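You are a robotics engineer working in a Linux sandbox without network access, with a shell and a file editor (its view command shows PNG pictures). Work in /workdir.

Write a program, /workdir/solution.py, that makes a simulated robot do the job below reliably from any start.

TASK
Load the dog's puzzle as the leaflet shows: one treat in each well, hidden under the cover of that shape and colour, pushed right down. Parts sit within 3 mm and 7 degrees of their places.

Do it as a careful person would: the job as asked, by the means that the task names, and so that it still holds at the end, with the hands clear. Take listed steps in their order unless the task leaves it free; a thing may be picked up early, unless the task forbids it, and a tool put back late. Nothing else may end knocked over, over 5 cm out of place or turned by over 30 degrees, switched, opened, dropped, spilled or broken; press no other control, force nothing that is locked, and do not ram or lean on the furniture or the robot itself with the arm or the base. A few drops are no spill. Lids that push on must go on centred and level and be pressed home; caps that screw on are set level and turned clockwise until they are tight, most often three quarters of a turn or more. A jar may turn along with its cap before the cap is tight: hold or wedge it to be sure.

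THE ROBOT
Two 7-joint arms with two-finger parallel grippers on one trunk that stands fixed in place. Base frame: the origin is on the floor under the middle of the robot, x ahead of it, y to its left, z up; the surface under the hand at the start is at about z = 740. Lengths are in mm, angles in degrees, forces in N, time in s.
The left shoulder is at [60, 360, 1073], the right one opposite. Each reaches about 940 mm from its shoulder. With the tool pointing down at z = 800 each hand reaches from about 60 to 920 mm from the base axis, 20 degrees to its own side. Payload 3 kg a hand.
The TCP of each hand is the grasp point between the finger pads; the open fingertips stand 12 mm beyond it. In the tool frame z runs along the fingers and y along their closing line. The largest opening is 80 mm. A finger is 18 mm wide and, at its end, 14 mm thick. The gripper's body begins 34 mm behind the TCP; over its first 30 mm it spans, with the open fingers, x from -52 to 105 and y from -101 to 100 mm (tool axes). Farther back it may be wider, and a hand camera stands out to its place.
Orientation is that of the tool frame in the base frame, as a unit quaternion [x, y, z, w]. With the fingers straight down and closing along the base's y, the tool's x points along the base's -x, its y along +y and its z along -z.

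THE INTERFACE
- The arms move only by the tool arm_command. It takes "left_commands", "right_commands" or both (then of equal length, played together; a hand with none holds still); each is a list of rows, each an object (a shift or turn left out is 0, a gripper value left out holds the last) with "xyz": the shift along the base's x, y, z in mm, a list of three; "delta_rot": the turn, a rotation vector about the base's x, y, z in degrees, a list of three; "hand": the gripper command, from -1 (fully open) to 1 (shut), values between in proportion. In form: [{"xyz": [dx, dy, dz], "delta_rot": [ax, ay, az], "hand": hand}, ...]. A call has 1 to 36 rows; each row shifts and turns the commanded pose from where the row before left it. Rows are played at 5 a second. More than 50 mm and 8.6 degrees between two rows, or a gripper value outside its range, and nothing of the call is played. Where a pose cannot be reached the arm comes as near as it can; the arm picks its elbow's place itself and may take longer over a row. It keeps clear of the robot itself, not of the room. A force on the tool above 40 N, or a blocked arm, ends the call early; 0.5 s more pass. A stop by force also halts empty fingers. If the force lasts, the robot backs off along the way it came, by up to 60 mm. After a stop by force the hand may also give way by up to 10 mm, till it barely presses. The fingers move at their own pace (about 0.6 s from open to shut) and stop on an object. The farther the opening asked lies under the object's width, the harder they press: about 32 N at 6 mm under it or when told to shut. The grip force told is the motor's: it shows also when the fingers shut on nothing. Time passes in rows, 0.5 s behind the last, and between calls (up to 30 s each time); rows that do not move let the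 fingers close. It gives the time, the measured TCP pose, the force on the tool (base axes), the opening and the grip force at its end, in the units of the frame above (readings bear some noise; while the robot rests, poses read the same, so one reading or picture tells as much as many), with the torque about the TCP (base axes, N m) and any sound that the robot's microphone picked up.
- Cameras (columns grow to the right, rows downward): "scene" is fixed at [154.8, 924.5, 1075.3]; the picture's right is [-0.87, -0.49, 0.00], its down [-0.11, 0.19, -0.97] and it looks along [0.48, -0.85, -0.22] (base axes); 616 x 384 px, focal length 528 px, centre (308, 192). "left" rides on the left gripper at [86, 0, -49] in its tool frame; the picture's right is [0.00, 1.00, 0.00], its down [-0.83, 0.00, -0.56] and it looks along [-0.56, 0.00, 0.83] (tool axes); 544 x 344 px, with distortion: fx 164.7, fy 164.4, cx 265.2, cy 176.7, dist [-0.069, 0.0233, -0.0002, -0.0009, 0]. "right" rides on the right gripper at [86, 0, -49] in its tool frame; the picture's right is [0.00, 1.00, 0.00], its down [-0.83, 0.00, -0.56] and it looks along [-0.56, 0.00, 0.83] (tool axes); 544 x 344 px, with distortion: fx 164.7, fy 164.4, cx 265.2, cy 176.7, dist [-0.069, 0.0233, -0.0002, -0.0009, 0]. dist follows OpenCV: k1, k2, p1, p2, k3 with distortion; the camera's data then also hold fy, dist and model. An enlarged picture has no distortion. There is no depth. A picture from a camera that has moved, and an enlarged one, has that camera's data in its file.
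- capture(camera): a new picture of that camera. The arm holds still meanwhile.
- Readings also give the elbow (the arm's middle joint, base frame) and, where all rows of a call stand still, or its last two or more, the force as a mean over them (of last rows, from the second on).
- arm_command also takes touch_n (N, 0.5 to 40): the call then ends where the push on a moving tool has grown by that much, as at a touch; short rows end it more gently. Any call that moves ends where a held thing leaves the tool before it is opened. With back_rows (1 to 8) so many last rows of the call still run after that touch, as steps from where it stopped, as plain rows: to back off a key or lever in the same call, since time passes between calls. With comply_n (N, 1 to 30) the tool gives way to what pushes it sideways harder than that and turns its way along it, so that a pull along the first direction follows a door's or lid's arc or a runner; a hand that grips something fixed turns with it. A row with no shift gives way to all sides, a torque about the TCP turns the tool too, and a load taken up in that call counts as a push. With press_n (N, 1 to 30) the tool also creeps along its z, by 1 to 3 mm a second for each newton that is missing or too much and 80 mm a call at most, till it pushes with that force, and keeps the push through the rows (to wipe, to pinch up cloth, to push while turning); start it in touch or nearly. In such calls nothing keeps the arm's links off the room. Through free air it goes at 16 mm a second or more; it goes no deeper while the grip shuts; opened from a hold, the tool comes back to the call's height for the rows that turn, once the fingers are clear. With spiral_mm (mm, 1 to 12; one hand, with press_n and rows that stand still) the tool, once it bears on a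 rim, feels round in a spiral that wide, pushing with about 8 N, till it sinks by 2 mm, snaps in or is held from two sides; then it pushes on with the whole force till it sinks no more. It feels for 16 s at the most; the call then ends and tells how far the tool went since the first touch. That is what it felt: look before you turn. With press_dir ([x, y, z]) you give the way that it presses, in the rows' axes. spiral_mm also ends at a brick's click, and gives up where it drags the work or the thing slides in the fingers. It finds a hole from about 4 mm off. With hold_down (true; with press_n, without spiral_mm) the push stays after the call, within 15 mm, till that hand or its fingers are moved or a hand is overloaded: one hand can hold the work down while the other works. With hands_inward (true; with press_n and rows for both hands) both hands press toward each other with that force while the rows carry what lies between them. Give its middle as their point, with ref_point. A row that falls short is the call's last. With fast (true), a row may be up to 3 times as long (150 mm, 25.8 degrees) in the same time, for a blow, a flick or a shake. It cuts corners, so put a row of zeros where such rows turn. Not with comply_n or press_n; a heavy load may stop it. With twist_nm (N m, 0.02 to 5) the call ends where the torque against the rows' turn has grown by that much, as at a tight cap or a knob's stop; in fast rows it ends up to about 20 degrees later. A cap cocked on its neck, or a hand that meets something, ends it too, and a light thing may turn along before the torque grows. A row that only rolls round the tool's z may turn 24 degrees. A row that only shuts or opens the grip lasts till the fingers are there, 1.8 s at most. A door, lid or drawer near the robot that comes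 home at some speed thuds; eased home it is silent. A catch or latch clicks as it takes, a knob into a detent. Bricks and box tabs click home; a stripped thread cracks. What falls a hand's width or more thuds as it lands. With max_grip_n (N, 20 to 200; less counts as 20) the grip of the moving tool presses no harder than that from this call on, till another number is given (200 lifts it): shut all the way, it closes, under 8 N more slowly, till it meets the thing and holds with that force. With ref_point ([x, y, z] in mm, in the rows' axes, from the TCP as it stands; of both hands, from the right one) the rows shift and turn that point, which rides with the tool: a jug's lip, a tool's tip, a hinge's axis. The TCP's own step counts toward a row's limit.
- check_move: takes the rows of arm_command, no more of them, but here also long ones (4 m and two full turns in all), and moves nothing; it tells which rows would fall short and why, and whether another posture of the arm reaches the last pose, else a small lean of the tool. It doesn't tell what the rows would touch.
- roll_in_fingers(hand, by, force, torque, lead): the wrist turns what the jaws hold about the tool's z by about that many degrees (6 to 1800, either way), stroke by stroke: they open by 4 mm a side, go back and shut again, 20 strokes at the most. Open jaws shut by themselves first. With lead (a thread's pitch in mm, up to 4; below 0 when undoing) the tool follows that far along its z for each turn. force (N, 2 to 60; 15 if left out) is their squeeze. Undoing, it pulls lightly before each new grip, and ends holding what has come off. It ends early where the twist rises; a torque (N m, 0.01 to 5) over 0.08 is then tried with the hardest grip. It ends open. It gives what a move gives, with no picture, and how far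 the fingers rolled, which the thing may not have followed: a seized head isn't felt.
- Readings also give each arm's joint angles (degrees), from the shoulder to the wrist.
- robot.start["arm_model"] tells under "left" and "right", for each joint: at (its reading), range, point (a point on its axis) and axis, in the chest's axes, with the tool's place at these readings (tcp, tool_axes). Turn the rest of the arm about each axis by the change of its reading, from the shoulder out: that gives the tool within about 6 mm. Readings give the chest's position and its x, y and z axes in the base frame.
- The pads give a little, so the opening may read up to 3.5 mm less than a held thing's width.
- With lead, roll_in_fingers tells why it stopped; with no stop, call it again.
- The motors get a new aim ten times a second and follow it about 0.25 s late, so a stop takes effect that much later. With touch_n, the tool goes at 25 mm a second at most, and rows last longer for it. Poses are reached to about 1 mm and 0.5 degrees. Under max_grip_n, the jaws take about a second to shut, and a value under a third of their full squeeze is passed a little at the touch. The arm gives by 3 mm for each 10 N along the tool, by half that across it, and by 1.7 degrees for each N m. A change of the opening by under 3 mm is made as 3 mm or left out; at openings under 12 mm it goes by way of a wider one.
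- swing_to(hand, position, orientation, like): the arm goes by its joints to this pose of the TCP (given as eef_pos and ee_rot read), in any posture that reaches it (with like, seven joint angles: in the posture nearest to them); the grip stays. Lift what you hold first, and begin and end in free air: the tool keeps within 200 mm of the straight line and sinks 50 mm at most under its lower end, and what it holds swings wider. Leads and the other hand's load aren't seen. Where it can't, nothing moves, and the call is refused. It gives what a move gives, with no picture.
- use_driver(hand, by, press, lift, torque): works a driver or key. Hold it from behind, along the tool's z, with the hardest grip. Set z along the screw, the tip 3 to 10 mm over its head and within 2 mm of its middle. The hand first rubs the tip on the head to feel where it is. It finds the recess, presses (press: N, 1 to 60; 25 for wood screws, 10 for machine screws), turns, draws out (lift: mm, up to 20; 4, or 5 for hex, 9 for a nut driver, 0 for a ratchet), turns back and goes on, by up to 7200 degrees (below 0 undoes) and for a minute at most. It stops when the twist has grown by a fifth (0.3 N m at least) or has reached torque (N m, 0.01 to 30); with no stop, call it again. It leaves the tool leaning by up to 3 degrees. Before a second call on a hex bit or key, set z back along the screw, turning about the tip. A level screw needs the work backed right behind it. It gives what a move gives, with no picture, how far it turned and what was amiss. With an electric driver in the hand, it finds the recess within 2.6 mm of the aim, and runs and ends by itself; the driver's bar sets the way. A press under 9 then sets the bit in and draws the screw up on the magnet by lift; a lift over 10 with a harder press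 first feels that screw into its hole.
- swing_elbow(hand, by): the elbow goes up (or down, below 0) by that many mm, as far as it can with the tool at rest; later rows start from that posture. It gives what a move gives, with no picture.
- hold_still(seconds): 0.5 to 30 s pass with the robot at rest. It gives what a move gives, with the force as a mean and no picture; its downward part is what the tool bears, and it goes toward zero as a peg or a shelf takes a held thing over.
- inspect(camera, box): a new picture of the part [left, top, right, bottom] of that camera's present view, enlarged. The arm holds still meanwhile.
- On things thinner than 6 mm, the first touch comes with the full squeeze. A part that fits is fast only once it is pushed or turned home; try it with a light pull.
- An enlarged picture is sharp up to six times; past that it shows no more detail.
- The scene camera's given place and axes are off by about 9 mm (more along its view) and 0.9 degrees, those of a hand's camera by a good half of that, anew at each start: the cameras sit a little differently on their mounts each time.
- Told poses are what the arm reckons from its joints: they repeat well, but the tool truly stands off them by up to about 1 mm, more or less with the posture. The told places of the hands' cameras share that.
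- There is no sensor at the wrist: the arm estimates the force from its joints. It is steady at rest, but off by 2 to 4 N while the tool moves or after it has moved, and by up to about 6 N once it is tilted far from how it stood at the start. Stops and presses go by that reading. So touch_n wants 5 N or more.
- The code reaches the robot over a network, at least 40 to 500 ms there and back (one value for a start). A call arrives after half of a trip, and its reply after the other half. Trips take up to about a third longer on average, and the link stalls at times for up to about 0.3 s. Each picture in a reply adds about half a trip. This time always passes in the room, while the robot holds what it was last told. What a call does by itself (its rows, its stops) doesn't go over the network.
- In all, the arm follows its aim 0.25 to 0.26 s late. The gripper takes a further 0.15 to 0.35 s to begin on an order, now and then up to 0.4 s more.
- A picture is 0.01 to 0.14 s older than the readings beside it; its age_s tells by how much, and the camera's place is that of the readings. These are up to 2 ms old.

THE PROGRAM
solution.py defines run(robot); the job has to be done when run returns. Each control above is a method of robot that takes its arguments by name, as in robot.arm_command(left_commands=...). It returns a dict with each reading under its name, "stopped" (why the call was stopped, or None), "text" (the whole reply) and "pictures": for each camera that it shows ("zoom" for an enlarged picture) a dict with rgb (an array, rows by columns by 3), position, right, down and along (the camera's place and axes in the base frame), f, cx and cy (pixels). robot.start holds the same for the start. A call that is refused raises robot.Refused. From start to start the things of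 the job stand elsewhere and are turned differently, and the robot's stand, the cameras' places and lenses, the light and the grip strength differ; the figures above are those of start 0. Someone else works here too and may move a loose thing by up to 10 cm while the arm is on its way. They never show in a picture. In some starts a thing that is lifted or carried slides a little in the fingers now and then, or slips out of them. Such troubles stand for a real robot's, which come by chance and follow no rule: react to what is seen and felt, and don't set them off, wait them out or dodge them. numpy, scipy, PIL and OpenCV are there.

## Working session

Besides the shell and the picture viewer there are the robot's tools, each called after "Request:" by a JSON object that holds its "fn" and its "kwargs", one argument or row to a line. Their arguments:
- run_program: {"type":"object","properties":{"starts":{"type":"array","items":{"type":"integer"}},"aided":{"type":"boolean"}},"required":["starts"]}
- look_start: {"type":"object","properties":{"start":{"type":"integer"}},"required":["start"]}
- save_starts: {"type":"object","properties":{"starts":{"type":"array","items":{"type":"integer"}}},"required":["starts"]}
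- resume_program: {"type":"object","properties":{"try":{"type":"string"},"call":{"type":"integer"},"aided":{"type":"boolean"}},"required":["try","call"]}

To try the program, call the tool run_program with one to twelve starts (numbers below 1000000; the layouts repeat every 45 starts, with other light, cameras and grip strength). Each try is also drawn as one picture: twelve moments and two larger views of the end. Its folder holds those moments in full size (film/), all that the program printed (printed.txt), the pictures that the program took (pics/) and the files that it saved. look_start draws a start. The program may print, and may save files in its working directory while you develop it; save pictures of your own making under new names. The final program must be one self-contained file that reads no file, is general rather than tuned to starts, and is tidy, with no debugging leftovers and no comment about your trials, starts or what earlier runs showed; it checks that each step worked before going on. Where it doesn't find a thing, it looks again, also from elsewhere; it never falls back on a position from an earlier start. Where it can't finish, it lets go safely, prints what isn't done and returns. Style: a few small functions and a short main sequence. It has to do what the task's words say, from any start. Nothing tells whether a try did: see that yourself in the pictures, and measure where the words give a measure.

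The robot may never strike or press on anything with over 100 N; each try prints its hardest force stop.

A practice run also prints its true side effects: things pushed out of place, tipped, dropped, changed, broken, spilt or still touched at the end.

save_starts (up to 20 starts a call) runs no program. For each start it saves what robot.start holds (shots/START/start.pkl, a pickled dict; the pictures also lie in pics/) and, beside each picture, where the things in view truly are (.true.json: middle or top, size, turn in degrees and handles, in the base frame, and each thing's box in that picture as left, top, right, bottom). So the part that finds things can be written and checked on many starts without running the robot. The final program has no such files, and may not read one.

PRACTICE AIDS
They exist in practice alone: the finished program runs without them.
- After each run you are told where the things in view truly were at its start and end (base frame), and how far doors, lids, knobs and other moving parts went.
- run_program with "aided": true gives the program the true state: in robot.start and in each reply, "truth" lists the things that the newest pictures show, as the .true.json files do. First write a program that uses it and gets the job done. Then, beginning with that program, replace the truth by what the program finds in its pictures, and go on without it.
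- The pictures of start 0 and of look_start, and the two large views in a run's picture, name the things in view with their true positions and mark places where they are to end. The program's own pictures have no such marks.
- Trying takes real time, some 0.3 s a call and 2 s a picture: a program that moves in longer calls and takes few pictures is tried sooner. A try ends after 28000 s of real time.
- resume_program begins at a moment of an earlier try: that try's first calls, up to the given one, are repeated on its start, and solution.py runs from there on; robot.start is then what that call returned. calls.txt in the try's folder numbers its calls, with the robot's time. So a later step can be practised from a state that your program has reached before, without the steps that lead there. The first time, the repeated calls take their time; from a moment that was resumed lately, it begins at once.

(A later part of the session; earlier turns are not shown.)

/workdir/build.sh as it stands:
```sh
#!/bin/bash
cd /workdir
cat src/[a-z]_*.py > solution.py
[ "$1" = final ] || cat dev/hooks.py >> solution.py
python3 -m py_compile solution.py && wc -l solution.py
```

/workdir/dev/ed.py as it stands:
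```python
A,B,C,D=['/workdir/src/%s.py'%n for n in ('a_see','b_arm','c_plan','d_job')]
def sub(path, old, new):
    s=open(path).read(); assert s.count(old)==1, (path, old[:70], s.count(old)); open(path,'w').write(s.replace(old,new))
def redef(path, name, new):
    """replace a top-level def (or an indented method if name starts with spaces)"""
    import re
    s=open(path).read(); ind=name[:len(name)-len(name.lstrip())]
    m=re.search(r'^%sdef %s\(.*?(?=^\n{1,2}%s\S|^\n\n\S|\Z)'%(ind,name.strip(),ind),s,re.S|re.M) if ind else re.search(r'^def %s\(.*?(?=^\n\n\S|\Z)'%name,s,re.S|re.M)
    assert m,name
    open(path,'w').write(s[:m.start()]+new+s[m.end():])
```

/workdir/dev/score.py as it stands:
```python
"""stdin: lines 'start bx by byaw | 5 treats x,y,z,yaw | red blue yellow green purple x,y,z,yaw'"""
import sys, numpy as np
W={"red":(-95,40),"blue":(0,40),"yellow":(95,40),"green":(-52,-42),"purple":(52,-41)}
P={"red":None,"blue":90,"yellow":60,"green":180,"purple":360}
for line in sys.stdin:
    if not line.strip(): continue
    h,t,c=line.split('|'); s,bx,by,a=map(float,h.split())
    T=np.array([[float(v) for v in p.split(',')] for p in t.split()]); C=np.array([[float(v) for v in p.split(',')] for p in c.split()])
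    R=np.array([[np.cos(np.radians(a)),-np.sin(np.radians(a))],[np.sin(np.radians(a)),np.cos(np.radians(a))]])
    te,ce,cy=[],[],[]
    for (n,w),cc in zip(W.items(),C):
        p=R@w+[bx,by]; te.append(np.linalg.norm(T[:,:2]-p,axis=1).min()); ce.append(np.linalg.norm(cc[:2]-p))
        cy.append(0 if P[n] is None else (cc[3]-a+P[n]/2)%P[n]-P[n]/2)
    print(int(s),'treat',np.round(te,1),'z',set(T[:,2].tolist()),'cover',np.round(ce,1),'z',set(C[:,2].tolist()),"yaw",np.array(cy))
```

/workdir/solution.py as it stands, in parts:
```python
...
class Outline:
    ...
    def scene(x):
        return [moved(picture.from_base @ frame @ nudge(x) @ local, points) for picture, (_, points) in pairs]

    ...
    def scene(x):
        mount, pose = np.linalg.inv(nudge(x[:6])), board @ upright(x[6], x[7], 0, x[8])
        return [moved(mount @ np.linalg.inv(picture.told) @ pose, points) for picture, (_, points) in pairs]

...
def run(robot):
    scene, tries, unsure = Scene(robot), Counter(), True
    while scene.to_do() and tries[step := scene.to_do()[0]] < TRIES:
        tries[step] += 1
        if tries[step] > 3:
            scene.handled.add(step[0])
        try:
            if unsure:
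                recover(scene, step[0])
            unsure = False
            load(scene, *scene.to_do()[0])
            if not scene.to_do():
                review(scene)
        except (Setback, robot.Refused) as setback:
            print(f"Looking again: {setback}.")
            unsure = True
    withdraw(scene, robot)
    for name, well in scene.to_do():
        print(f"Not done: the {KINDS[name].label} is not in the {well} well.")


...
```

```bash
cd /workdir && sed -i 's/np.round(te,1)/np.round([e for e in te if e<30],1)/' dev/score.py && python3 dev/score.py <<'E'
46 688 156 -1 | 635,115,779 739,115,779 | 593,198,789,-147 689,195,789,90 784,195,789,59 636,115,789,179 739,115,789,-1
50 664 169 -8 | 606,135,779 576,222,779 710,121,779 669,209,779 764,194,779 | 575,221,789,160 669,208,789,82 764,196,789,-8 607,134,789,172 710,122,789,-8
54 572 262 -5 | 670,293,779 482,310,779 621,216,779 576,302,779 517,226,779 | 482,311,789,138 577,301,789,175 670,293,789,175 518,225,789,175 620,216,789,-5
59 564 192 36 | 618,280,779 463,170,779 546,128,779 541,224,779 629,189,779 | 463,170,789,100 541,224,789,-54 618,280,789,-85 546,128,789,-144 629,189,789,36
66 667 238 68 | 666,341,779 593,165,779 686,175,779 630,253,779 724,271,779 | 595,165,789,60 631,253,789,-22 666,340,789,-172 687,174,789,68 726,271,789,68
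75 579 229 8 | 636,195,779 480,257,779 533,181,779 574,269,779 667,282,779 | 479,256,789,-127 574,268,789,-82 669,281,789,-52 534,180,789,-172 637,196,789,8
76 499 216 -176 | 548,263,779 | 597,183,789,-103 503,177,789,-175 408,170,789,4 548,262,789,-176 445,253,789,-176
79 584 185 -139 | 518,181,779 611,154,779 596,251,779 683,217,779 540,91,779 | 682,218,789,0 611,155,789,42 540,91,789,-79 597,251,789,-139 519,181,789,-139
83 592 99 -11 | 693,119,779 508,157,779 635,49,779 600,138,779 533,69,779 | 507,157,789,-67 600,139,789,-11 693,119,789,109 533,69,789,169 635,48,789,-12
E
for s in 50 59; do echo == $s; grep -n "stopped" runs/037_start$s/log.txt | grep -v "as much as was asked" | cut -c1-260; done; echo == 54; grep -B22 -A22 "SETBACK" runs/037_start54/log.txt | grep -v "standing" | cut -c1-170
```

```text
46 treat [0.3 0.9] z {779.0} cover [0.8 1.  0.7 0.7 0.9] z {789.0} yaw [0. 1. 0. 0. 0.]
50 treat [0.5 0.7 1.4 0.7 0.3] z {779.0} cover [1.  0.8 0.7 0.7 0.9] z {789.0} yaw [0. 0. 0. 0. 0.]
54 treat [1.2 0.5 0.6 1.4 1. ] z {779.0} cover [1.4 1.7 0.6 1.5 0.7] z {789.0} yaw [0. 0. 0. 0. 0.]
59 treat [1.6 0.6 0.7 0.8 1.2] z {779.0} cover [1.6 0.6 0.7 0.8 1.2] z {789.0} yaw [ 0.  0. -1.  0.  0.]
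66 treat [1.3 0.1 0.5 1.1 0.5] z {779.0} cover [0.7 1.1 1.2 0.5 1.5] z {789.0} yaw [0. 0. 0. 0. 0.]
75 treat [1.7 0.7 0.5 0.9 0.7] z {779.0} cover [0.7 0.8 1.7 0.7 0.9] z {789.0} yaw [0. 0. 0. 0. 0.]
76 treat [1.5] z {779.0} cover [0.5 1.5 1.1 0.5 0.8] z {789.0} yaw [0. 1. 0. 0. 0.]
79 treat [1.1 1.1 2.1 0.4 0.8] z {779.0} cover [0.9 0.8 2.1 1.3 1.4] z {789.0} yaw [0. 1. 0. 0. 0.]
83 treat [1.7 0.5 1.1 1.3 0.3] z {779.0} cover [0.9 0.8 1.1 1.3 0.9] z {789.0} yaw [ 0.  0.  0.  0. -1.]
== 50
204:  L t328 n10 {'touch_n': 7} [667.3 208.9 822.3  -7.9   9.4] gap 14.0 F [-0.1, -0.4, 2.7] J [  2  32  11 117 -17  23  19] stopped in row 10 (left hand): the force on the tool passed its limit at 40 N (the readings are from after the
== 59
223:  R t369 n3 {'max_grip_n': 20} [846.7 -83.3 771.3  43.1  20. ] gap 40.1 F [1.1, 0.1, 2.6] J [ 11  72  13  54  -4  37 -27] stopped in row 1 (right hand): the force on the tool passed its limit at 40 N (the readings are from after the
== 54
 plan red [737.3 -60.3 758.9  15.6   0. ] right (90, 0, 0, 0, 0) goal [481.4 309.4 789.   24.9   0. ] cost 10.8
  L t216 n18  [ 380.1  519.2 1050.8    0.    -0.1] gap 12.5 F [0.1, 0.3, -1.3] J [-34 -33   7 154   5  60 -30] 
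  R t222 n20  [737.2 -60.4 859.3 105.4   0. ] gap 80.0 F [0.2, 1.1, 0.1] J [ 13  50  15  76 -14  56 -75] 
  R t223 n1  [737.2 -60.4 859.3 105.4   0. ] gap 63.1 F [0.1, 1.3, 0.1] J [ 13  50  15  76 -14  56 -75] 
   fit remeasure measure red [737.3 -60.3 758.9  15.6   0. ] d [ 3.3 -0.9 -1.7 -2.   0. ] match 0.95 pic 47
  R t224 n5  [740.1 -61.8 813.6 103.9   0. ] gap 63.1 F [0.4, 0.3, 0.4] J [ 14  54  14  75 -14  52 -73] 
  R t227 n8 {'touch_n': 9} [741.4 -61.2 767.8 103.2  -0.2] gap 63.1 F [1.7, 1.1, 1.9] J [ 14  60  13  73 -15  49 -72] 
   fit remeasure measure red [740.6 -61.2 757.2  13.6   0. ] d [-0.3  0.7 -0.3  0.   0. ] match 0.98 pic 48
  R t229 n3 {'max_grip_n': 20} [741.4 -61.2 767.9 103.2  -0.2] gap 42.6 F [2.0, 0.7, 2.1] J [ 14  60  13  73 -15  49 -72] 
  R t231 n5  [740.8 -61.3 829.8 103.2   0. ] gap 42.6 F [-1.2, 0.9, 2.4] J [ 13  53  14  75 -14  54 -73] 
  R t235 n18  [481.6 309.8 899.  115.   -0.1] gap 42.6 F [0.2, 1.1, 3.6] J [ 48  61  19  50 -18  71 -51] 
   fit line_up measure red [481.6 309.8 888.   25.    0.1] d [ 0.1  1.7 -0.7  0.   0.2] match 1.00 pic 49
   fit line_up measure_well red [481.4 309.4 770.   -5.1   0. ] d [ 1.5  0.2 -0.3 -0.   0. ] match 0.99 pic 49
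   fit misfit measure treat [482.9 309.6 778.7  -5.1   0. ] d [-0.   1.1 -0.   2.2  0. ] match 0.80 pic 49
   sits [-0.   1.1  2.2] 2.8 True
lower (array([482.9, 307.9, 800.4, 114.9,   0.2]), np.float64(799.7))
  R t236 n3  [483.3 307.9 898.6 115.    0.2] gap 42.6 F [-0.8, 1.8, 2.3] J [ 48  61  19  50 -18  71 -51] 
  R t240 n12 {'touch_n': 12} [483.3 308.  822.9 115.    0.3] gap 42.6 F [-0.1, 0.8, 3.0] J [ 48  67  18  51 -19  64 -51] 
  R t244 n18 {'touch_n': 6} [482.3 308.8 801.3 115.    0.4] gap 42.6 F [-0.6, 3.5, 3.2] J [ 49  69  18  50 -19  63 -51] 
  R t245 n1  [482.1 308.4 799.9 114.8   0.2] gap 56.2 F [-2.1, 2.4, 3.3] J [ 49  70  18  49 -19  64 -51] 
  R t247 n4  [482.7 307.5 836.9 114.7   0.2] gap 56.6 F [-0.1, 0.4, 0.5] J [ 48  65  18  52 -18  64 -51] 
  R t248 n1  [482.7 307.5 836.7 114.7   0.2] gap 42.8 F [-0.1, 0.4, 0.8] J [ 48  65  18  52 -18  64 -51] 
SETBACK the red cover clings to a finger pic 49
recover red
set_down [508.  -90.  759.  -16.3   0. ]
  R t252 n16  [507.3 -90.6 816.2  73.6   0.1] gap 42.8 F [0.0, 1.2, 2.9] J [ 18  23  12 132 -10  26 -36] 
lower (array([506.8, -91.3, 770.7,  73.7,   0.2]), np.float64(766.7))
  R t253 n3  [506.8 -91.7 816.1  73.6   0.5] gap 42.8 F [-0.6, 0.8, 2.6] J [ 18  22  12 133 -10  25 -36] 
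  R t255 n5 {'touch_n': 12} [507.  -90.9 792.9  74.1   0.1] gap 42.8 F [3.7, 0.5, 1.3] J [ 19  26  10 132 -11  23 -35] 
  R t260 n20 {'touch_n': 6} [506.5 -91.1 767.4  73.6   0.1] gap 42.8 F [0.2, 0.4, 3.4] J [ 21  30   9 131 -13  20 -33] stopped in row 19 (right hand): the force on the to
  R t261 n1  [506.5 -91.1 767.3  73.6   0.1] gap 56.6 F [0.2, 0.4, 3.3] J [ 21  30   9 131 -13  20 -33] 
  R t265 n18 {'press_n': 12, 'press_dir': [0, 0, -1]} [506.9 -92.2 752.4  73.3  -0. ] gap 56.4 F [0.6, -3.1, 8.7] J [ 23  32   6 130 -10  18 -35] 
  R t267 n6  [506.1 -90.7 843.9  73.4   0.2] gap 56.6 F [-0.5, -0.4, 1.6] J [ 20  18  10 133  -6  29 -38] 
  R t268 n3  [506.6 -90.8 847.6  73.4   0.2] gap 56.6 F [1.2, -0.6, 0.3] J [ 20  18  11 133  -6  29 -38] 
  R t270 n1  [506.8 -90.8 847.7  73.4   0.3] gap 13.3 F [0.1, -0.7, 0.5] J [ 20  18  10 133  -7  29 -38] 
  R t271 n3  [506.6 -90.9 859.6  73.4   0.3] gap 13.3 F [-0.3, 0.4, 0.2] J [ 20  16  11 134  -6  30 -38] 
find_parts 
  R t275 n15  [ 379.6 -520.  1050.8    0.1   -0.3] gap 13.3 F [2.1, -1.8, 0.8] J [-15 -33 -11 153  -7  60 -21] 
  L t279 n9  [ 469.6  329.7 1049.7    0.    -0. ] gap 12.5 F [-0.9, 0.2, -0.5] J [-24 -25  27 145  13  58  -6] 
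   wide 50
  L t282 n9  [ 380.3  519.9 1050.     0.    -0.1] gap 12.5 F [-0.7, -0.6, -0.1] J [-19 -33  -7 154  -4  60 -23] 
  R t287 n16  [450.8 -21.2 864.1 -52.5   0.2] gap 13.3 F [-0.7, 0.6, 3.1] J [  8  18  31 134 -17  32 106] 
  R t289 n1  [450.9 -21.3 864.1 -52.5   0.2] gap 80.0 F [-0.5, 0.5, 2.9] J [  8  18  31 134 -17  32 106] 
  R t294 n17  [ 431.6 -126.2  866.    31.8   -0.1] gap 80.0 F [0.9, -0.1, 2.0] J [-15   7  46 149 -10  27   8] 
  R t298 n17  [ 542.  -152.3  865.   122.5   -0. ] gap 80.0 F [0.7, 0.7, -0.3] J [-30  26  51 131 -34  38 -76] 
```

```bash
cd /workdir && sed -n 196,210p runs/037_start50/log.txt | cut -c1-150; echo; grep -h -o "passed its limit at [0-9]* N" runs/*/log.txt | sort | uniq -c; grep -l "passed its limit" runs/*/log.txt | tr '\n' ' '; echo; grep -h "passed its limit" runs/0{19,2,3}*/log.txt | cut -c1-120
```

```text
lower (array([668.2, 208.6, 800.7,  -8.3,   9.4]), np.float64(800.0))
  L t312 n3  [669.  208.7 898.7  -8.4   9.3] gap 40.2 F [1.3, -1.4, 1.0] J [ -2  24  16 117 -14  31  15] 
  L t316 n12 {'touch_n': 12} [667.6 208.6 822.3  -8.4   9.4] gap 40.2 F [-0.1, -1.5, 2.2] J [  1  32  12 117 -18  23  18] 
  L t320 n17 {'touch_n': 6} [666.9 208.2 800.7  -7.9   9.4] gap 40.2 F [0.4, -0.1, 3.7] J [  3  35  10 116 -18  21  20] 
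  L t322 n1  [667.3 208.4 799.4  -7.9   9.4] gap 54.3 F [0.2, -0.6, 2.2] J [  3  35  10 116 -19  21  20] 
  L t323 n4  [667.  208.5 836.2  -7.9   9.4] gap 54.3 F [1.8, -1.8, 1.2] J [  1  31  12 117 -17  24  18] 
  L t325 n1  [667.1 208.5 836.2  -7.9   9.4] gap 14.0 F [1.7, -1.9, 1.4] J [  1  31  12 117 -17  24  18] 
push_home 
  L t328 n10 {'touch_n': 7} [667.3 208.9 822.3  -7.9   9.4] gap 14.0 F [-0.1, -0.4, 2.7] J [  2  32  11 117 -17  23  19] stopped in row 10 (left hand)
  L t330 n6 {'press_n': 14, 'press_dir': [0, 0, -1]} [668.3 208.6 822.1  -7.9   9.5] gap 13.8 F [-3.5, 0.5, 13.2] J [  2  33  11 116 -17  23  19] 
  L t331 n4  [667.9 208.4 853.3  -7.9   9.4] gap 14.0 F [0.4, -1.4, 1.2] J [  1  29  13 117 -16  26  17] 
  L t333 n3  [667.7 208.5 859.8  -7.9   9.5] gap 14.0 F [0.0, -1.5, 1.0] J [  1  28  13 117 -15  27  17] 
load ('yellow', 'yellow')
 plan yellow [676.  -54.5 759.  -30.3   0. ] left (300, 0, 0, 0, 0) goal [763.  194.5 789.   -8.2   0. ] cost 9.0
  L t338 n18  [676.  -54.4 860.4 -90.3   0.2] gap 14.0 F [1.1, 0.6, 1.7] J [ 14  53  29  75 -27  58 -43] 

      9 passed its limit at 40 N
runs/009_start0/log.txt runs/011_start9/log.txt runs/015_start1/log.txt runs/017_start14/log.txt runs/017_start9/log.txt runs/018_start34/log.txt runs/019_start16/log.txt runs/037_start50/log.txt runs/037_start59/log.txt 
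  L t96 n1  [750.3 296.1 792.3 -93.3  -1. ] gap 19.9 F [0.5, 1.2, 0.2] J [  2  47   4  91  -6  42 -84] stopped in row 1 
  L t328 n10 {'touch_n': 7} [667.3 208.9 822.3  -7.9   9.4] gap 14.0 F [-0.1, -0.4, 2.7] J [  2  32  11 117 -17  23  19]
  R t369 n3 {'max_grip_n': 20} [846.7 -83.3 771.3  43.1  20. ] gap 40.1 F [1.1, 0.1, 2.6] J [ 11  72  13  54  -4  37 -27
```

```bash
cd /workdir && python3 - <<'E'
import sys; sys.path.insert(0,'dev')
from ed import *
sub(D,"""            scene.handled.add(step[0])
""","""            scene.handled.add(step[0])  # from now on its part is sought in any attitude
""")
E
./build.sh final; awk 'length>120' solution.py; grep -n "open(\|truth\|pickle\|imwrite\|_log\b\|print(" solution.py; grep -n -i "trial\|earlier\|start [0-9]\|debug\|todo" solution.py; tail -48 solution.py; md5sum solution.py
```

```text
1275 solution.py
1271:            print(f"Looking again: {setback}.")
1275:        print(f"Not done: the {KINDS[name].label} is not in the {well} well.")
def clear_hands(scene):
    """Puts down what a hand still holds, and raises both."""
    for arm in scene.arms:
        if arm.holding:
            set_down(scene, arm, spare_place(scene, arm))
            scene.loose.pop()  # it may not be the way up that it was taken for
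        arm.lift()
        if arm.held:
            arm.check_empty()


def recover(scene, name):
    """Makes sure of the board, of where the parts of that kind are now, and of what is in the wells."""
    clear_hands(scene)
    scene.loose = [part for part in scene.loose if part.name != name]
    (find_parts if scene.mapped else map_table)(scene)
    review(scene)


def withdraw(scene, robot):
    """Leaves both hands empty and clear of the table."""
    for _ in range(3):
        with suppress(Setback, robot.Refused):
            clear_hands(scene)
            for arm in scene.arms:
                park(scene, arm)
            return


def run(robot):
    scene, tries, unsure = Scene(robot), Counter(), True
    while scene.to_do() and tries[step := scene.to_do()[0]] < TRIES:
        tries[step] += 1
        if tries[step] > 3:
            scene.handled.add(step[0])  # from now on its part is sought in any attitude
        try:
            if unsure:
                recover(scene, step[0])
            unsure = False
            load(scene, *scene.to_do()[0])
            if not scene.to_do():
                review(scene)
        except (Setback, robot.Refused) as setback:
            print(f"Looking again: {setback}.")
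            unsure = True
    withdraw(scene, robot)
    for name, well in scene.to_do():
        print(f"Not done: the {KINDS[name].label} is not in the {well} well.")
69776c000dba050eb5d8e3ede38a7625  solution.py
```

Request:
{"fn": "run_program", "kwargs": {
  "starts": [102,253,1208,5305,77003,40,41,42,43,44]
}}

```text
start 102: the program ran to its end; ended at 543 s after 334 calls; force stops 0; side effects: none; picture: runs/038_start102/film.png
truly, at the start (base frame, mm): puzzle board middle [610.0, 159.0, 759.0], turned -168.0 degrees; dog treat middle [543.0, 449.0, 753.0], turned -89.0 degrees; red round cover middle [688.0, -195.0, 759.0], turned -25.0 degrees; dog treat middle [553.0, 398.0, 753.0], turned -85.0 degrees; blue square cover middle [745.0, -82.0, 759.0], turned 3.0 degrees; dog treat middle [606.0, 462.0, 753.0], turned -72.0 degrees; yellow hexagonal cover middle [591.0, -95.0, 759.0], turned 9.0 degrees; dog treat middle [616.0, 411.0, 753.0], turned -77.0 degrees; green oval cover middle [488.0, -167.0, 759.0], turned 108.0 degrees; dog treat middle [675.0, 449.0, 753.0], turned -89.0 degrees; purple arched cover middle [670.0, -80.0, 759.0], turned 122.0 degrees; feeder cover middle [620.0, -355.0, 754.0], turned -90.0 degrees; ant moat middle [765.0, -345.0, 753.0], turned -90.0 degrees; hanger rod middle [765.0, -440.0, 795.0], turned 90.0 degrees; treat plate middle [611.0, 436.0, 746.0], turned -79.0 degrees; nectar dish middle [640.0, -580.0, 774.0], turned -90.0 degrees
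truly, at the end (base frame, mm): puzzle board middle [610.0, 159.0, 759.0], turned -168.0 degrees; dog treat middle [525.0, 100.0, 779.0], turned -78.0 degrees; red round cover middle [711.0, 139.0, 789.0], turned -11.0 degrees; dog treat middle [619.0, 120.0, 779.0], turned -78.0 degrees; blue square cover middle [619.0, 120.0, 789.0], turned 13.0 degrees; dog treat middle [550.0, 188.0, 779.0], turned -78.0 degrees; yellow hexagonal cover middle [525.0, 100.0, 789.0], turned 12.0 degrees; dog treat middle [711.0, 140.0, 779.0], turned -78.0 degrees; green oval cover middle [652.0, 210.0, 789.0], turned -168.0 degrees; dog treat middle [651.0, 210.0, 779.0], turned -78.0 degrees; purple arched cover middle [551.0, 189.0, 789.0], turned -168.0 degrees; treat plate middle [611.0, 436.0, 746.0], turned -79.0 degrees; nectar dish middle [640.0, -580.0, 774.0], turned -90.0 degrees; feeder cover middle [620.0, -355.0, 754.0], turned -90.0 degrees; feeder flower middle [605.0, -745.0, 746.0], turned -21.0 degrees
Looking again: the treat is not where it was.
Looking again: the red cover slipped out of the fingers.

start 253: the program ran to its end; ended at 489 s after 284 calls; force stops 0; side effects: none; picture: runs/038_start253/film.png
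truly, at the start (base frame, mm): puzzle board middle [653.0, 186.0, 759.0], turned -80.0 degrees; dog treat middle [580.0, 548.0, 753.0], turned -138.0 degrees; red round cover middle [681.0, -142.0, 759.0], turned 120.0 degrees; dog treat middle [548.0, 507.0, 753.0], turned -134.0 degrees; blue square cover middle [730.0, -70.0, 759.0], turned -84.0 degrees; dog treat middle [632.0, 508.0, 753.0], turned -121.0 degrees; yellow hexagonal cover middle [384.0, 97.0, 759.0], turned 6.0 degrees; dog treat middle [600.0, 467.0, 753.0], turned -126.0 degrees; green oval cover middle [431.0, -49.0, 759.0], turned 109.0 degrees; dog treat middle [667.0, 447.0, 753.0], turned -138.0 degrees; purple arched cover middle [646.0, -51.0, 759.0], turned 37.0 degrees; feeder cover middle [620.0, -305.0, 754.0], turned -90.0 degrees; ant moat middle [765.0, -295.0, 753.0], turned -90.0 degrees; treat plate middle [616.0, 487.0, 746.0], turned -128.0 degrees; hanger rod middle [765.0, -390.0, 795.0], turned 90.0 degrees; puzzle leaflet middle [925.0, 290.0, 873.0], turned -83.0 degrees
truly, at the end (base frame, mm): puzzle board middle [654.0, 186.0, 759.0], turned -80.0 degrees; dog treat middle [604.0, 230.0, 779.0], turned -170.0 degrees; red round cover middle [677.0, 287.0, 789.0], turned 105.0 degrees; dog treat middle [622.0, 128.0, 779.0], turned -170.0 degrees; blue square cover middle [694.0, 192.0, 789.0], turned -80.0 degrees; dog treat middle [709.0, 98.0, 779.0], turned -171.0 degrees; yellow hexagonal cover middle [709.0, 98.0, 789.0], turned -21.0 degrees; dog treat middle [692.0, 193.0, 779.0], turned -171.0 degrees; green oval cover middle [604.0, 230.0, 789.0], turned 100.0 degrees; dog treat middle [677.0, 287.0, 779.0], turned -170.0 degrees; purple arched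 cover middle [622.0, 128.0, 789.0], turned -81.0 degrees; treat plate middle [616.0, 487.0, 746.0], turned -128.0 degrees; nectar dish middle [640.0, -530.0, 774.0], turned -90.0 degrees; feeder flower middle [605.0, -695.0, 746.0], turned -21.0 degrees; feeder flower middle [535.0, -765.0, 746.0], turned -67.0 degrees; feeder cover middle [620.0, -305.0, 754.0], turned -90.0 degrees
Looking again: the treat is not where it was.

start 1208: the program ran to its end; ended at 534 s after 301 calls; force stops 0; side effects: none; picture: runs/038_start1208/film.png
truly, at the start (base frame, mm): puzzle board middle [592.0, 99.0, 759.0], turned -11.0 degrees; dog treat middle [673.0, 400.0, 753.0], turned -89.0 degrees; red round cover middle [894.0, -287.0, 759.0], turned -94.0 degrees; dog treat middle [683.0, 349.0, 753.0], turned -85.0 degrees; blue square cover middle [785.0, -67.0, 759.0], turned -49.0 degrees; dog treat middle [737.0, 412.0, 753.0], turned -72.0 degrees; yellow hexagonal cover middle [713.0, -68.0, 759.0], turned 101.0 degrees; dog treat middle [747.0, 361.0, 753.0], turned -77.0 degrees; green oval cover middle [647.0, -249.0, 759.0], turned 128.0 degrees; dog treat middle [805.0, 399.0, 753.0], turned -89.0 degrees; purple arched cover middle [700.0, -145.0, 759.0], turned -54.0 degrees; treat plate middle [742.0, 387.0, 746.0], turned -79.0 degrees; feeder cover middle [720.0, -405.0, 754.0], turned -90.0 degrees; nectar dish middle [740.0, -630.0, 774.0], turned -90.0 degrees; ant moat middle [865.0, -395.0, 753.0], turned -90.0 degrees; hanger rod middle [865.0, -490.0, 795.0], turned 90.0 degrees
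truly, at the end (base frame, mm): puzzle board middle [592.0, 99.0, 759.0], turned -11.0 degrees; dog treat middle [692.0, 120.0, 779.0], turned -102.0 degrees; red round cover middle [507.0, 156.0, 789.0], turned -77.0 degrees; dog treat middle [507.0, 157.0, 779.0], turned -102.0 degrees; blue square cover middle [600.0, 139.0, 789.0], turned -11.0 degrees; dog treat middle [635.0, 50.0, 779.0], turned -102.0 degrees; yellow hexagonal cover middle [694.0, 119.0, 789.0], turned 108.0 degrees; dog treat middle [600.0, 139.0, 779.0], turned -101.0 degrees; green oval cover middle [533.0, 68.0, 789.0], turned 168.0 degrees; dog treat middle [533.0, 68.0, 779.0], turned -102.0 degrees; purple arched cover middle [634.0, 48.0, 789.0], turned -12.0 degrees

start 5305: the program ran to its end; ended at 512 s after 293 calls; force stops 0; side effects: none; picture: runs/038_start5305/film.png
truly, at the start (base frame, mm): puzzle board middle [615.0, 102.0, 759.0], turned 158.0 degrees; dog treat middle [651.0, 365.0, 753.0], turned -90.0 degrees; red round cover middle [689.0, -253.0, 759.0], turned -17.0 degrees; dog treat middle [660.0, 314.0, 753.0], turned -86.0 degrees; blue square cover middle [836.0, -37.0, 759.0], turned 54.0 degrees; dog treat middle [715.0, 377.0, 753.0], turned -72.0 degrees; yellow hexagonal cover middle [542.0, -96.0, 759.0], turned -173.0 degrees; dog treat middle [724.0, 326.0, 753.0], turned -78.0 degrees; green oval cover middle [492.0, -217.0, 759.0], turned 32.0 degrees; dog treat middle [783.0, 363.0, 753.0], turned -89.0 degrees; purple arched cover middle [692.0, -171.0, 759.0], turned 112.0 degrees; treat plate middle [720.0, 351.0, 746.0], turned -80.0 degrees; feeder cover middle [720.0, -405.0, 754.0], turned -90.0 degrees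; puzzle leaflet middle [1015.0, 130.0, 873.0], turned -89.0 degrees
truly, at the end (base frame, mm): puzzle board middle [615.0, 102.0, 759.0], turned 158.0 degrees; dog treat middle [512.0, 100.0, 779.0], turned -112.0 degrees; red round cover middle [688.0, 29.0, 789.0], turned -14.0 degrees; dog treat middle [688.0, 29.0, 779.0], turned -113.0 degrees; blue square cover middle [599.0, 65.0, 789.0], turned 68.0 degrees; dog treat middle [582.0, 159.0, 779.0], turned -112.0 degrees; yellow hexagonal cover middle [512.0, 100.0, 789.0], turned 157.0 degrees; dog treat middle [600.0, 65.0, 779.0], turned -112.0 degrees; green oval cover middle [679.0, 121.0, 789.0], turned 158.0 degrees; dog treat middle [678.0, 121.0, 779.0], turned -112.0 degrees; purple arched cover middle [582.0, 159.0, 789.0], turned 158.0 degrees

start 77003: the program ran to its end; ended at 536 s after 278 calls; force stops 0; side effects: none; picture: runs/038_start77003/film.png
truly, at the start (base frame, mm): puzzle board middle [675.0, 62.0, 759.0], turned 176.0 degrees; dog treat middle [524.0, 295.0, 753.0], turned -91.0 degrees; red round cover middle [616.0, -234.0, 759.0], turned -92.0 degrees; dog treat middle [532.0, 244.0, 753.0], turned -87.0 degrees; blue square cover middle [780.0, -225.0, 759.0], turned -126.0 degrees; dog treat middle [588.0, 305.0, 753.0], turned -74.0 degrees; yellow hexagonal cover middle [580.0, -141.0, 759.0], turned 91.0 degrees; dog treat middle [596.0, 254.0, 753.0], turned -79.0 degrees; green oval cover middle [467.0, -146.0, 759.0], turned -91.0 degrees; dog treat middle [657.0, 290.0, 753.0], turned -91.0 degrees; purple arched cover middle [675.0, -135.0, 759.0], turned 81.0 degrees; treat plate middle [592.0, 280.0, 746.0], turned -81.0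 degrees; feeder cover middle [670.0, -405.0, 754.0], turned -90.0 degrees; hanger rod middle [815.0, -490.0, 795.0], turned 90.0 degrees; ant moat middle [815.0, -395.0, 753.0], turned -90.0 degrees; nectar dish middle [690.0, -630.0, 774.0], turned -90.0 degrees
truly, at the end (base frame, mm): puzzle board middle [675.0, 62.0, 759.0], turned 176.0 degrees; dog treat middle [577.0, 28.0, 779.0], turned -95.0 degrees; red round cover middle [767.0, 14.0, 789.0], turned -105.0 degrees; dog treat middle [672.0, 22.0, 779.0], turned -95.0 degrees; blue square cover middle [673.0, 22.0, 789.0], turned -95.0 degrees; dog treat middle [730.0, 99.0, 779.0], turned -95.0 degrees; yellow hexagonal cover middle [578.0, 29.0, 789.0], turned 116.0 degrees; dog treat middle [767.0, 15.0, 779.0], turned -94.0 degrees; green oval cover middle [730.0, 99.0, 789.0], turned -5.0 degrees; dog treat middle [627.0, 106.0, 779.0], turned -95.0 degrees; purple arched cover middle [627.0, 106.0, 789.0], turned 175.0 degrees; feeder cover middle [670.0, -405.0, 754.0], turned -90.0 degrees; nectar dish middle [690.0, -630.0, 774.0], turned -90.0 degrees; treat plate middle [592.0, 280.0, 746.0], turned -81.0 degrees

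start 40: the program ran to its end; ended at 535 s after 329 calls; force stops 0; side effects: none; picture: runs/038_start40/film.png
truly, at the start (base frame, mm): puzzle board middle [615.0, 102.0, 759.0], turned 158.0 degrees; dog treat middle [651.0, 366.0, 753.0], turned -89.0 degrees; red round cover middle [689.0, -253.0, 759.0], turned -17.0 degrees; dog treat middle [660.0, 314.0, 753.0], turned -86.0 degrees; blue square cover middle [836.0, -36.0, 759.0], turned 54.0 degrees; dog treat middle [715.0, 377.0, 753.0], turned -72.0 degrees; yellow hexagonal cover middle [542.0, -96.0, 759.0], turned -173.0 degrees; dog treat middle [724.0, 326.0, 753.0], turned -78.0 degrees; green oval cover middle [492.0, -217.0, 759.0], turned 32.0 degrees; dog treat middle [783.0, 364.0, 753.0], turned -89.0 degrees; purple arched cover middle [692.0, -170.0, 759.0], turned 112.0 degrees; feeder cover middle [720.0, -405.0, 754.0], turned -90.0 degrees; ant moat middle [865.0, -395.0, 753.0], turned -90.0 degrees; treat plate middle [719.0, 352.0, 746.0], turned -80.0 degrees; hanger rod middle [865.0, -490.0, 795.0], turned 90.0 degrees; nectar dish middle [740.0, -630.0, 774.0], turned -90.0 degrees
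truly, at the end (base frame, mm): puzzle board middle [615.0, 102.0, 759.0], turned 158.0 degrees; dog treat middle [512.0, 101.0, 779.0], turned -112.0 degrees; red round cover middle [688.0, 29.0, 789.0], turned -15.0 degrees; dog treat middle [689.0, 29.0, 779.0], turned -112.0 degrees; blue square cover middle [600.0, 65.0, 789.0], turned 68.0 degrees; dog treat middle [583.0, 160.0, 779.0], turned -112.0 degrees; yellow hexagonal cover middle [512.0, 99.0, 789.0], turned 158.0 degrees; dog treat middle [600.0, 65.0, 779.0], turned -112.0 degrees; green oval cover middle [679.0, 122.0, 789.0], turned 158.0 degrees; dog treat middle [679.0, 122.0, 779.0], turned -112.0 degrees; purple arched cover middle [583.0, 160.0, 789.0], turned 158.0 degrees
Looking again: the treat is not where it was.

start 41: the program ran to its end; ended at 473 s after 267 calls; force stops 0; side effects: none; picture: runs/038_start41/film.png
truly, at the start (base frame, mm): puzzle board middle [593.0, 165.0, 759.0], turned -11.0 degrees; dog treat middle [523.0, 476.0, 753.0], turned -105.0 degrees; red round cover middle [764.0, -154.0, 759.0], turned -152.0 degrees; dog treat middle [519.0, 425.0, 753.0], turned -101.0 degrees; blue square cover middle [744.0, -64.0, 759.0], turned 37.0 degrees; dog treat middle [588.0, 471.0, 753.0], turned -87.0 degrees; yellow hexagonal cover middle [541.0, -7.0, 759.0], turned -87.0 degrees; dog treat middle [584.0, 419.0, 753.0], turned -93.0 degrees; green oval cover middle [610.0, -159.0, 759.0], turned -124.0 degrees; dog treat middle [651.0, 440.0, 753.0], turned -104.0 degrees; purple arched cover middle [629.0, -50.0, 759.0], turned -28.0 degrees; feeder cover middle [620.0, -305.0, 754.0], turned -90.0 degrees; ant moat middle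 [765.0, -295.0, 753.0], turned -90.0 degrees; treat plate middle [586.0, 445.0, 746.0], turned -95.0 degrees; hanger rod middle [765.0, -390.0, 795.0], turned 90.0 degrees; nectar dish middle [640.0, -530.0, 774.0], turned -90.0 degrees
truly, at the end (base frame, mm): puzzle board middle [593.0, 165.0, 759.0], turned -11.0 degrees; dog treat middle [534.0, 133.0, 779.0], turned -101.0 degrees; red round cover middle [508.0, 222.0, 789.0], turned -145.0 degrees; dog treat middle [508.0, 222.0, 779.0], turned -100.0 degrees; blue square cover middle [601.0, 205.0, 789.0], turned 79.0 degrees; dog treat middle [636.0, 114.0, 779.0], turned -101.0 degrees; yellow hexagonal cover middle [695.0, 186.0, 789.0], turned -71.0 degrees; dog treat middle [601.0, 204.0, 779.0], turned -100.0 degrees; green oval cover middle [535.0, 133.0, 789.0], turned -10.0 degrees; dog treat middle [695.0, 186.0, 779.0], turned -101.0 degrees; purple arched cover middle [637.0, 114.0, 789.0], turned -11.0 degrees; treat plate middle [586.0, 445.0, 746.0], turned -95.0 degrees; nectar dish middle [640.0, -530.0, 774.0], turned -90.0 degrees; feeder flower middle [605.0, -695.0, 746.0], turned -21.0 degrees; feeder flower middle [535.0, -765.0, 746.0], turned -67.0 degrees; feeder cover middle [620.0, -305.0, 754.0], turned -90.0 degrees

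start 42: the program ran to its end; ended at 593 s after 334 calls; force stops 0; side effects: none; picture: runs/038_start42/film.png
truly, at the start (base frame, mm): puzzle board middle [526.0, 106.0, 759.0], turned -20.0 degrees; dog treat middle [512.0, 416.0, 753.0], turned -110.0 degrees; red round cover middle [796.0, -185.0, 759.0], turned 58.0 degrees; dog treat middle [503.0, 365.0, 753.0], turned -106.0 degrees; blue square cover middle [761.0, 40.0, 759.0], turned 170.0 degrees; dog treat middle [576.0, 405.0, 753.0], turned -92.0 degrees; yellow hexagonal cover middle [510.0, -95.0, 759.0], turned 3.0 degrees; dog treat middle [567.0, 354.0, 753.0], turned -98.0 degrees; green oval cover middle [625.0, -263.0, 759.0], turned -135.0 degrees; dog treat middle [635.0, 369.0, 753.0], turned -109.0 degrees; purple arched cover middle [657.0, -145.0, 759.0], turned -61.0 degrees; feeder cover middle [620.0, -405.0, 754.0], turned -90.0 degrees; ant moat middle [765.0, -395.0, 753.0], turned -90.0 degrees; hanger rod middle [765.0, -490.0, 795.0], turned 90.0 degrees; treat plate middle [571.0, 379.0, 746.0], turned -100.0 degrees; nectar dish middle [640.0, -630.0, 774.0], turned -90.0 degrees
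truly, at the end (base frame, mm): puzzle board middle [526.0, 106.0, 759.0], turned -20.0 degrees; dog treat middle [463.0, 84.0, 779.0], turned -111.0 degrees; red round cover middle [450.0, 177.0, 789.0], turned 77.0 degrees; dog treat middle [451.0, 176.0, 779.0], turned -111.0 degrees; blue square cover middle [539.0, 144.0, 789.0], turned 159.0 degrees; dog treat middle [560.0, 50.0, 779.0], turned -111.0 degrees; yellow hexagonal cover middle [628.0, 111.0, 789.0], turned -20.0 degrees; dog treat middle [539.0, 143.0, 779.0], turned -111.0 degrees; green oval cover middle [463.0, 85.0, 789.0], turned -21.0 degrees; dog treat middle [629.0, 110.0, 779.0], turned -111.0 degrees; purple arched cover middle [561.0, 49.0, 789.0], turned -21.0 degrees; treat plate middle [571.0, 379.0, 746.0], turned -100.0 degrees; feeder cover middle [620.0, -405.0, 754.0], turned -90.0 degrees; nectar dish middle [640.0, -630.0, 774.0], turned -90.0 degrees
Looking again: the red cover clings to a finger.

start 43: the program ran to its end; ended at 498 s after 288 calls; force stops 0; side effects: none; picture: runs/038_start43/film.png
truly, at the start (base frame, mm): puzzle board middle [718.0, 188.0, 759.0], turned 12.0 degrees; dog treat middle [586.0, 519.0, 753.0], turned -122.0 degrees; red round cover middle [800.0, -164.0, 759.0], turned -59.0 degrees; dog treat middle [566.0, 470.0, 753.0], turned -118.0 degrees; blue square cover middle [857.0, 27.0, 759.0], turned -179.0 degrees; dog treat middle [646.0, 494.0, 753.0], turned -105.0 degrees; yellow hexagonal cover middle [501.0, -10.0, 759.0], turned 62.0 degrees; dog treat middle [627.0, 446.0, 753.0], turned -110.0 degrees; green oval cover middle [611.0, -153.0, 759.0], turned 65.0 degrees; dog treat middle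 [697.0, 445.0, 753.0], turned -122.0 degrees; purple arched cover middle [719.0, -5.0, 759.0], turned 59.0 degrees; feeder cover middle [720.0, -305.0, 754.0], turned -90.0 degrees; ant moat middle [865.0, -295.0, 753.0], turned -90.0 degrees; hanger rod middle [865.0, -390.0, 795.0], turned 90.0 degrees; treat plate middle [636.0, 470.0, 746.0], turned -112.0 degrees; nectar dish middle [740.0, -530.0, 774.0], turned -90.0 degrees
truly, at the end (base frame, mm): puzzle board middle [718.0, 188.0, 759.0], turned 12.0 degrees; dog treat middle [675.0, 136.0, 779.0], turned -168.0 degrees; red round cover middle [617.0, 207.0, 789.0], turned -46.0 degrees; dog treat middle [777.0, 159.0, 779.0], turned -78.0 degrees; blue square cover middle [710.0, 227.0, 789.0], turned -168.0 degrees; dog treat middle [802.0, 247.0, 779.0], turned -78.0 degrees; yellow hexagonal cover middle [803.0, 247.0, 789.0], turned 72.0 degrees; dog treat middle [617.0, 207.0, 779.0], turned -78.0 degrees; green oval cover middle [676.0, 136.0, 789.0], turned -168.0 degrees; dog treat middle [709.0, 228.0, 779.0], turned -168.0 degrees; purple arched cover middle [777.0, 160.0, 789.0], turned 12.0 degrees; treat plate middle [636.0, 470.0, 746.0], turned -112.0 degrees

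start 44: the program ran to its end; ended at 544 s after 302 calls; force stops 0; side effects: none; picture: runs/038_start44/film.png
truly, at the start (base frame, mm): puzzle board middle [542.0, 48.0, 759.0], turned 161.0 degrees; dog treat middle [556.0, 323.0, 753.0], turned -98.0 degrees; red round cover middle [789.0, -260.0, 759.0], turned 11.0 degrees; dog treat middle [558.0, 271.0, 753.0], turned -95.0 degrees; blue square cover middle [748.0, -134.0, 759.0], turned -67.0 degrees; dog treat middle [621.0, 325.0, 753.0], turned -81.0 degrees; yellow hexagonal cover middle [478.0, -163.0, 759.0], turned -125.0 degrees; dog treat middle [623.0, 273.0, 753.0], turned -87.0 degrees; green oval cover middle [434.0, -260.0, 759.0], turned 4.0 degrees; dog treat middle [687.0, 301.0, 753.0], turned -98.0 degrees; purple arched cover middle [591.0, -202.0, 759.0], turned 105.0 degrees; feeder cover middle [620.0, -405.0, 754.0], turned -90.0 degrees; ant moat middle [765.0, -395.0, 753.0], turned -90.0 degrees; hanger rod middle [765.0, -490.0, 795.0], turned 90.0 degrees; treat plate middle [622.0, 299.0, 746.0], turned -89.0 degrees; nectar dish middle [640.0, -630.0, 774.0], turned -90.0 degrees
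truly, at the end (base frame, mm): puzzle board middle [542.0, 48.0, 759.0], turned 161.0 degrees; dog treat middle [439.0, 41.0, 779.0], turned -109.0 degrees; red round cover middle [619.0, -21.0, 789.0], turned 23.0 degrees; dog treat middle [528.0, 10.0, 779.0], turned -109.0 degrees; blue square cover middle [529.0, 10.0, 789.0], turned -20.0 degrees; dog treat middle [506.0, 104.0, 779.0], turned -109.0 degrees; yellow hexagonal cover middle [439.0, 41.0, 789.0], turned -139.0 degrees; dog treat middle [618.0, -22.0, 779.0], turned -109.0 degrees; green oval cover middle [605.0, 70.0, 789.0], turned 160.0 degrees; dog treat middle [605.0, 70.0, 779.0], turned -109.0 degrees; purple arched cover middle [507.0, 103.0, 789.0], turned 161.0 degrees; feeder cover middle [620.0, -405.0, 754.0], turned -90.0 degrees; nectar dish middle [640.0, -630.0, 774.0], turned -90.0 degrees; treat plate middle [622.0, 299.0, 746.0], turned -89.0 degrees
```

```bash
cd /workdir && md5sum solution.py runs/038_start44/solution.py && python3 dev/score.py <<'E'
102 610 159 -168 | 525,100,779 619,120,779 550,188,779 711,140,779 651,210,779 | 711,139,789,-11 619,120,789,13 525,100,789,12 652,210,789,-168 551,189,789,-168
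253 654 186 -80 | 604,230,779 622,128,779 709,98,779 692,193,779 677,287,779 | 677,287,789,105 694,192,789,-80 709,98,789,-21 604,230,789,100 622,128,789,-81
1208 592 99 -11 | 692,120,779 507,157,779 635,50,779 600,139,779 533,68,779 | 507,156,789,-77 600,139,789,-11 694,119,789,108 533,68,789,168 634,48,789,-12
5305 615 102 158 | 512,100,779 688,29,779 582,159,779 600,65,779 678,121,779 | 688,29,789,-14 599,65,789,68 512,100,789,157 679,121,789,158 582,159,789,158
77003 675 62 176 | 577,28,779 672,22,779 730,99,779 767,15,779 627,106,779 | 767,14,789,-105 673,22,789,-95 578,29,789,116 730,99,789,-5 627,106,789,175
40 615 102 158 | 512,101,779 689,29,779 583,160,779 600,65,779 679,122,779 | 688,29,789,-15 600,65,789,68 512,99,789,158 679,122,789,158 583,160,789,158
41 593 165 -11 | 534,133,779 508,222,779 636,114,779 601,204,779 695,186,779 | 508,222,789,-145 601,205,789,79 695,186,789,-71 535,133,789,-10 637,114,789,-11
42 526 106 -20 | 463,84,779 451,176,779 560,50,779 539,143,779 629,110,779 | 450,177,789,77 539,144,789,159 628,111,789,-20 463,85,789,-21 561,49,789,-21
43 718 188 12 | 675,136,779 777,159,779 802,247,779 617,207,779 709,228,779 | 617,207,789,-46 710,227,789,-168 803,247,789,72 676,136,789,-168 777,160,789,12
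44 542 48 161 | 439,41,779 528,10,779 506,104,779 618,-22,779 605,70,779 | 619,-21,789,23 529,10,789,-20 439,41,789,-139 605,70,789,160 507,103,789,161
E
for d in runs/038_start*; do echo "$d: $(tr '\n' ' ' < $d/printed.txt)"; done
```

```text
69776c000dba050eb5d8e3ede38a7625  solution.py
69776c000dba050eb5d8e3ede38a7625  runs/038_start44/solution.py
102 treat [0.4 0.7 0.4 1.4 0.7] z {779.0} cover [0.7 0.7 0.4 0.9 0.8] z {789.0} yaw [0. 1. 0. 0. 0.]
253 treat [0.5 1.4 1.6 0.4 0.7] z {779.0} cover [0.5 1.1 1.6 0.4 0.7] z {789.0} yaw [ 0.  0. -1.  0. -1.]
1208 treat [0.9 0.8 0.9 0.3 1.2] z {779.0} cover [0.7 0.8 1.6 0.3 1.5] z {789.0} yaw [ 0.  0. -1. -1. -1.]
5305 treat [0.3 0.1 0.5 1.1 0.5] z {779.0} cover [0.3 1.  0.5 0.5 0.5] z {789.0} yaw [ 0.  0. -1.  0.  0.]
77003 treat [0.5 0.2 0.8 1.3 1.1] z {779.0} cover [1.5 0.8 0.6 1.3 1.1] z {789.0} yaw [ 0. -1.  0. -1. -1.]
40 treat [1.  0.1 0.5 0.5 1. ] z {779.0} cover [0.3 0.1 1.5 0.5 1. ] z {789.0} yaw [0. 0. 0. 0. 0.]
41 treat [0.7 0.5 1.1 0.7 0.9] z {779.0} cover [0.7 0.8 1.1 1.3 1.1] z {789.0} yaw [0. 0. 0. 1. 0.]
42 treat [0.6 0.9 1.1 0.4 0.9] z {779.0} cover [1.  0.8 1.  0.7 0.7] z {789.0} yaw [ 0. -1.  0. -1. -1.]
43 treat [0.4 1.1 0.6 0.9 0.5] z {779.0} cover [0.4 0.3 0.4 0.2 1.3] z {789.0} yaw [0. 0. 0. 0. 0.]
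44 treat [1.5 1.  0.2 0.8 0.4] z {779.0} cover [0.3 0.2 0.2 0.8 1.1] z {789.0} yaw [ 0. -1.  0. -1.  0.]
runs/038_start102: Looking again: the treat is not where it was. Looking again: the red cover slipped out of the fingers. 
runs/038_start1208: 
runs/038_start253: Looking again: the treat is not where it was. 
runs/038_start40: Looking again: the treat is not where it was. 
runs/038_start41: 
runs/038_start42: Looking again: the red cover clings to a finger. 
runs/038_start43: 
runs/038_start44: 
runs/038_start5305: 
runs/038_start77003: 
```

View /workdir/runs/038_start42/film.png

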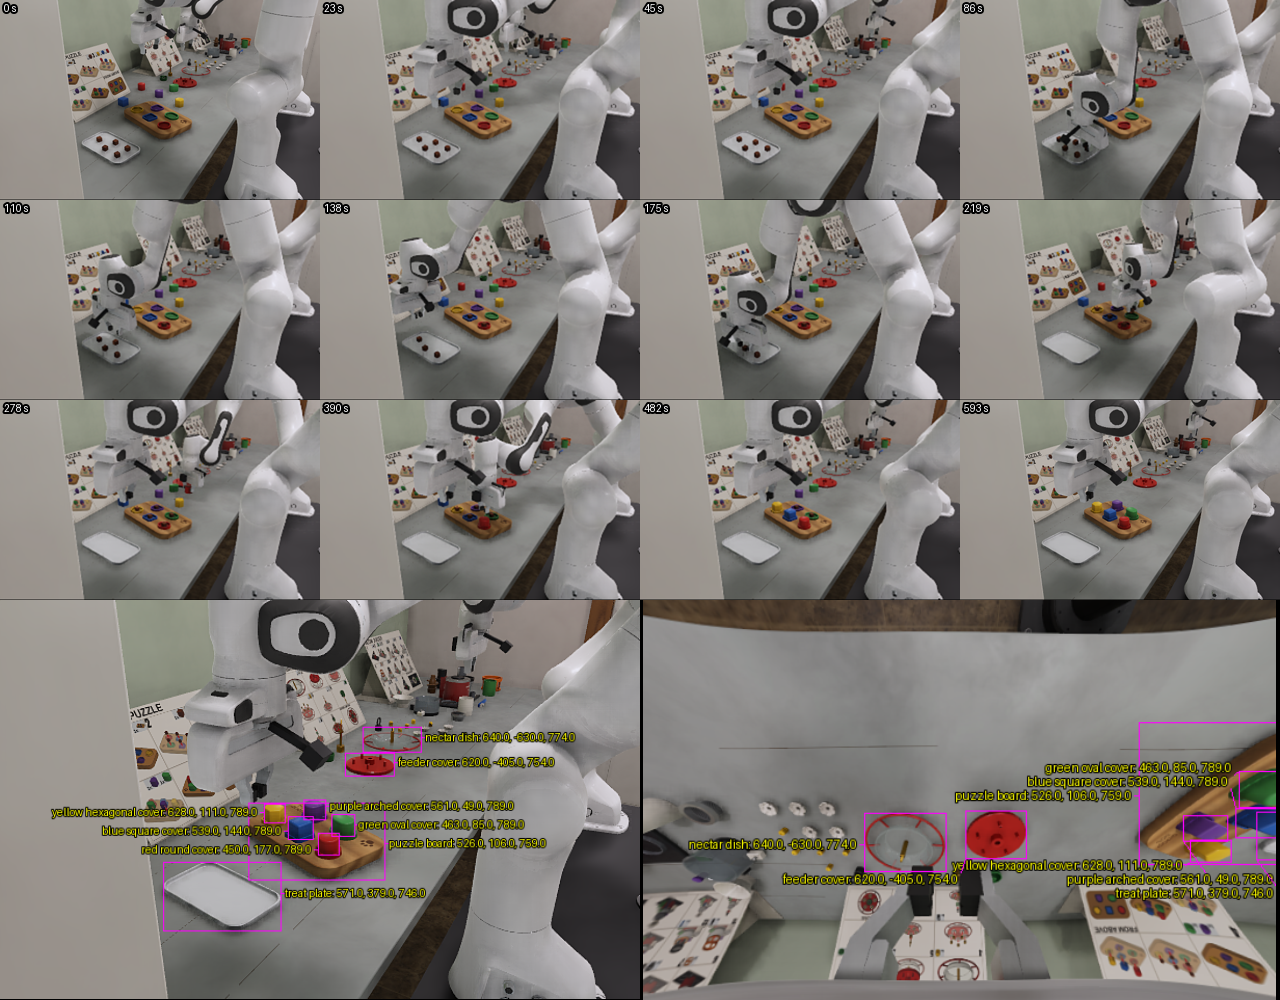

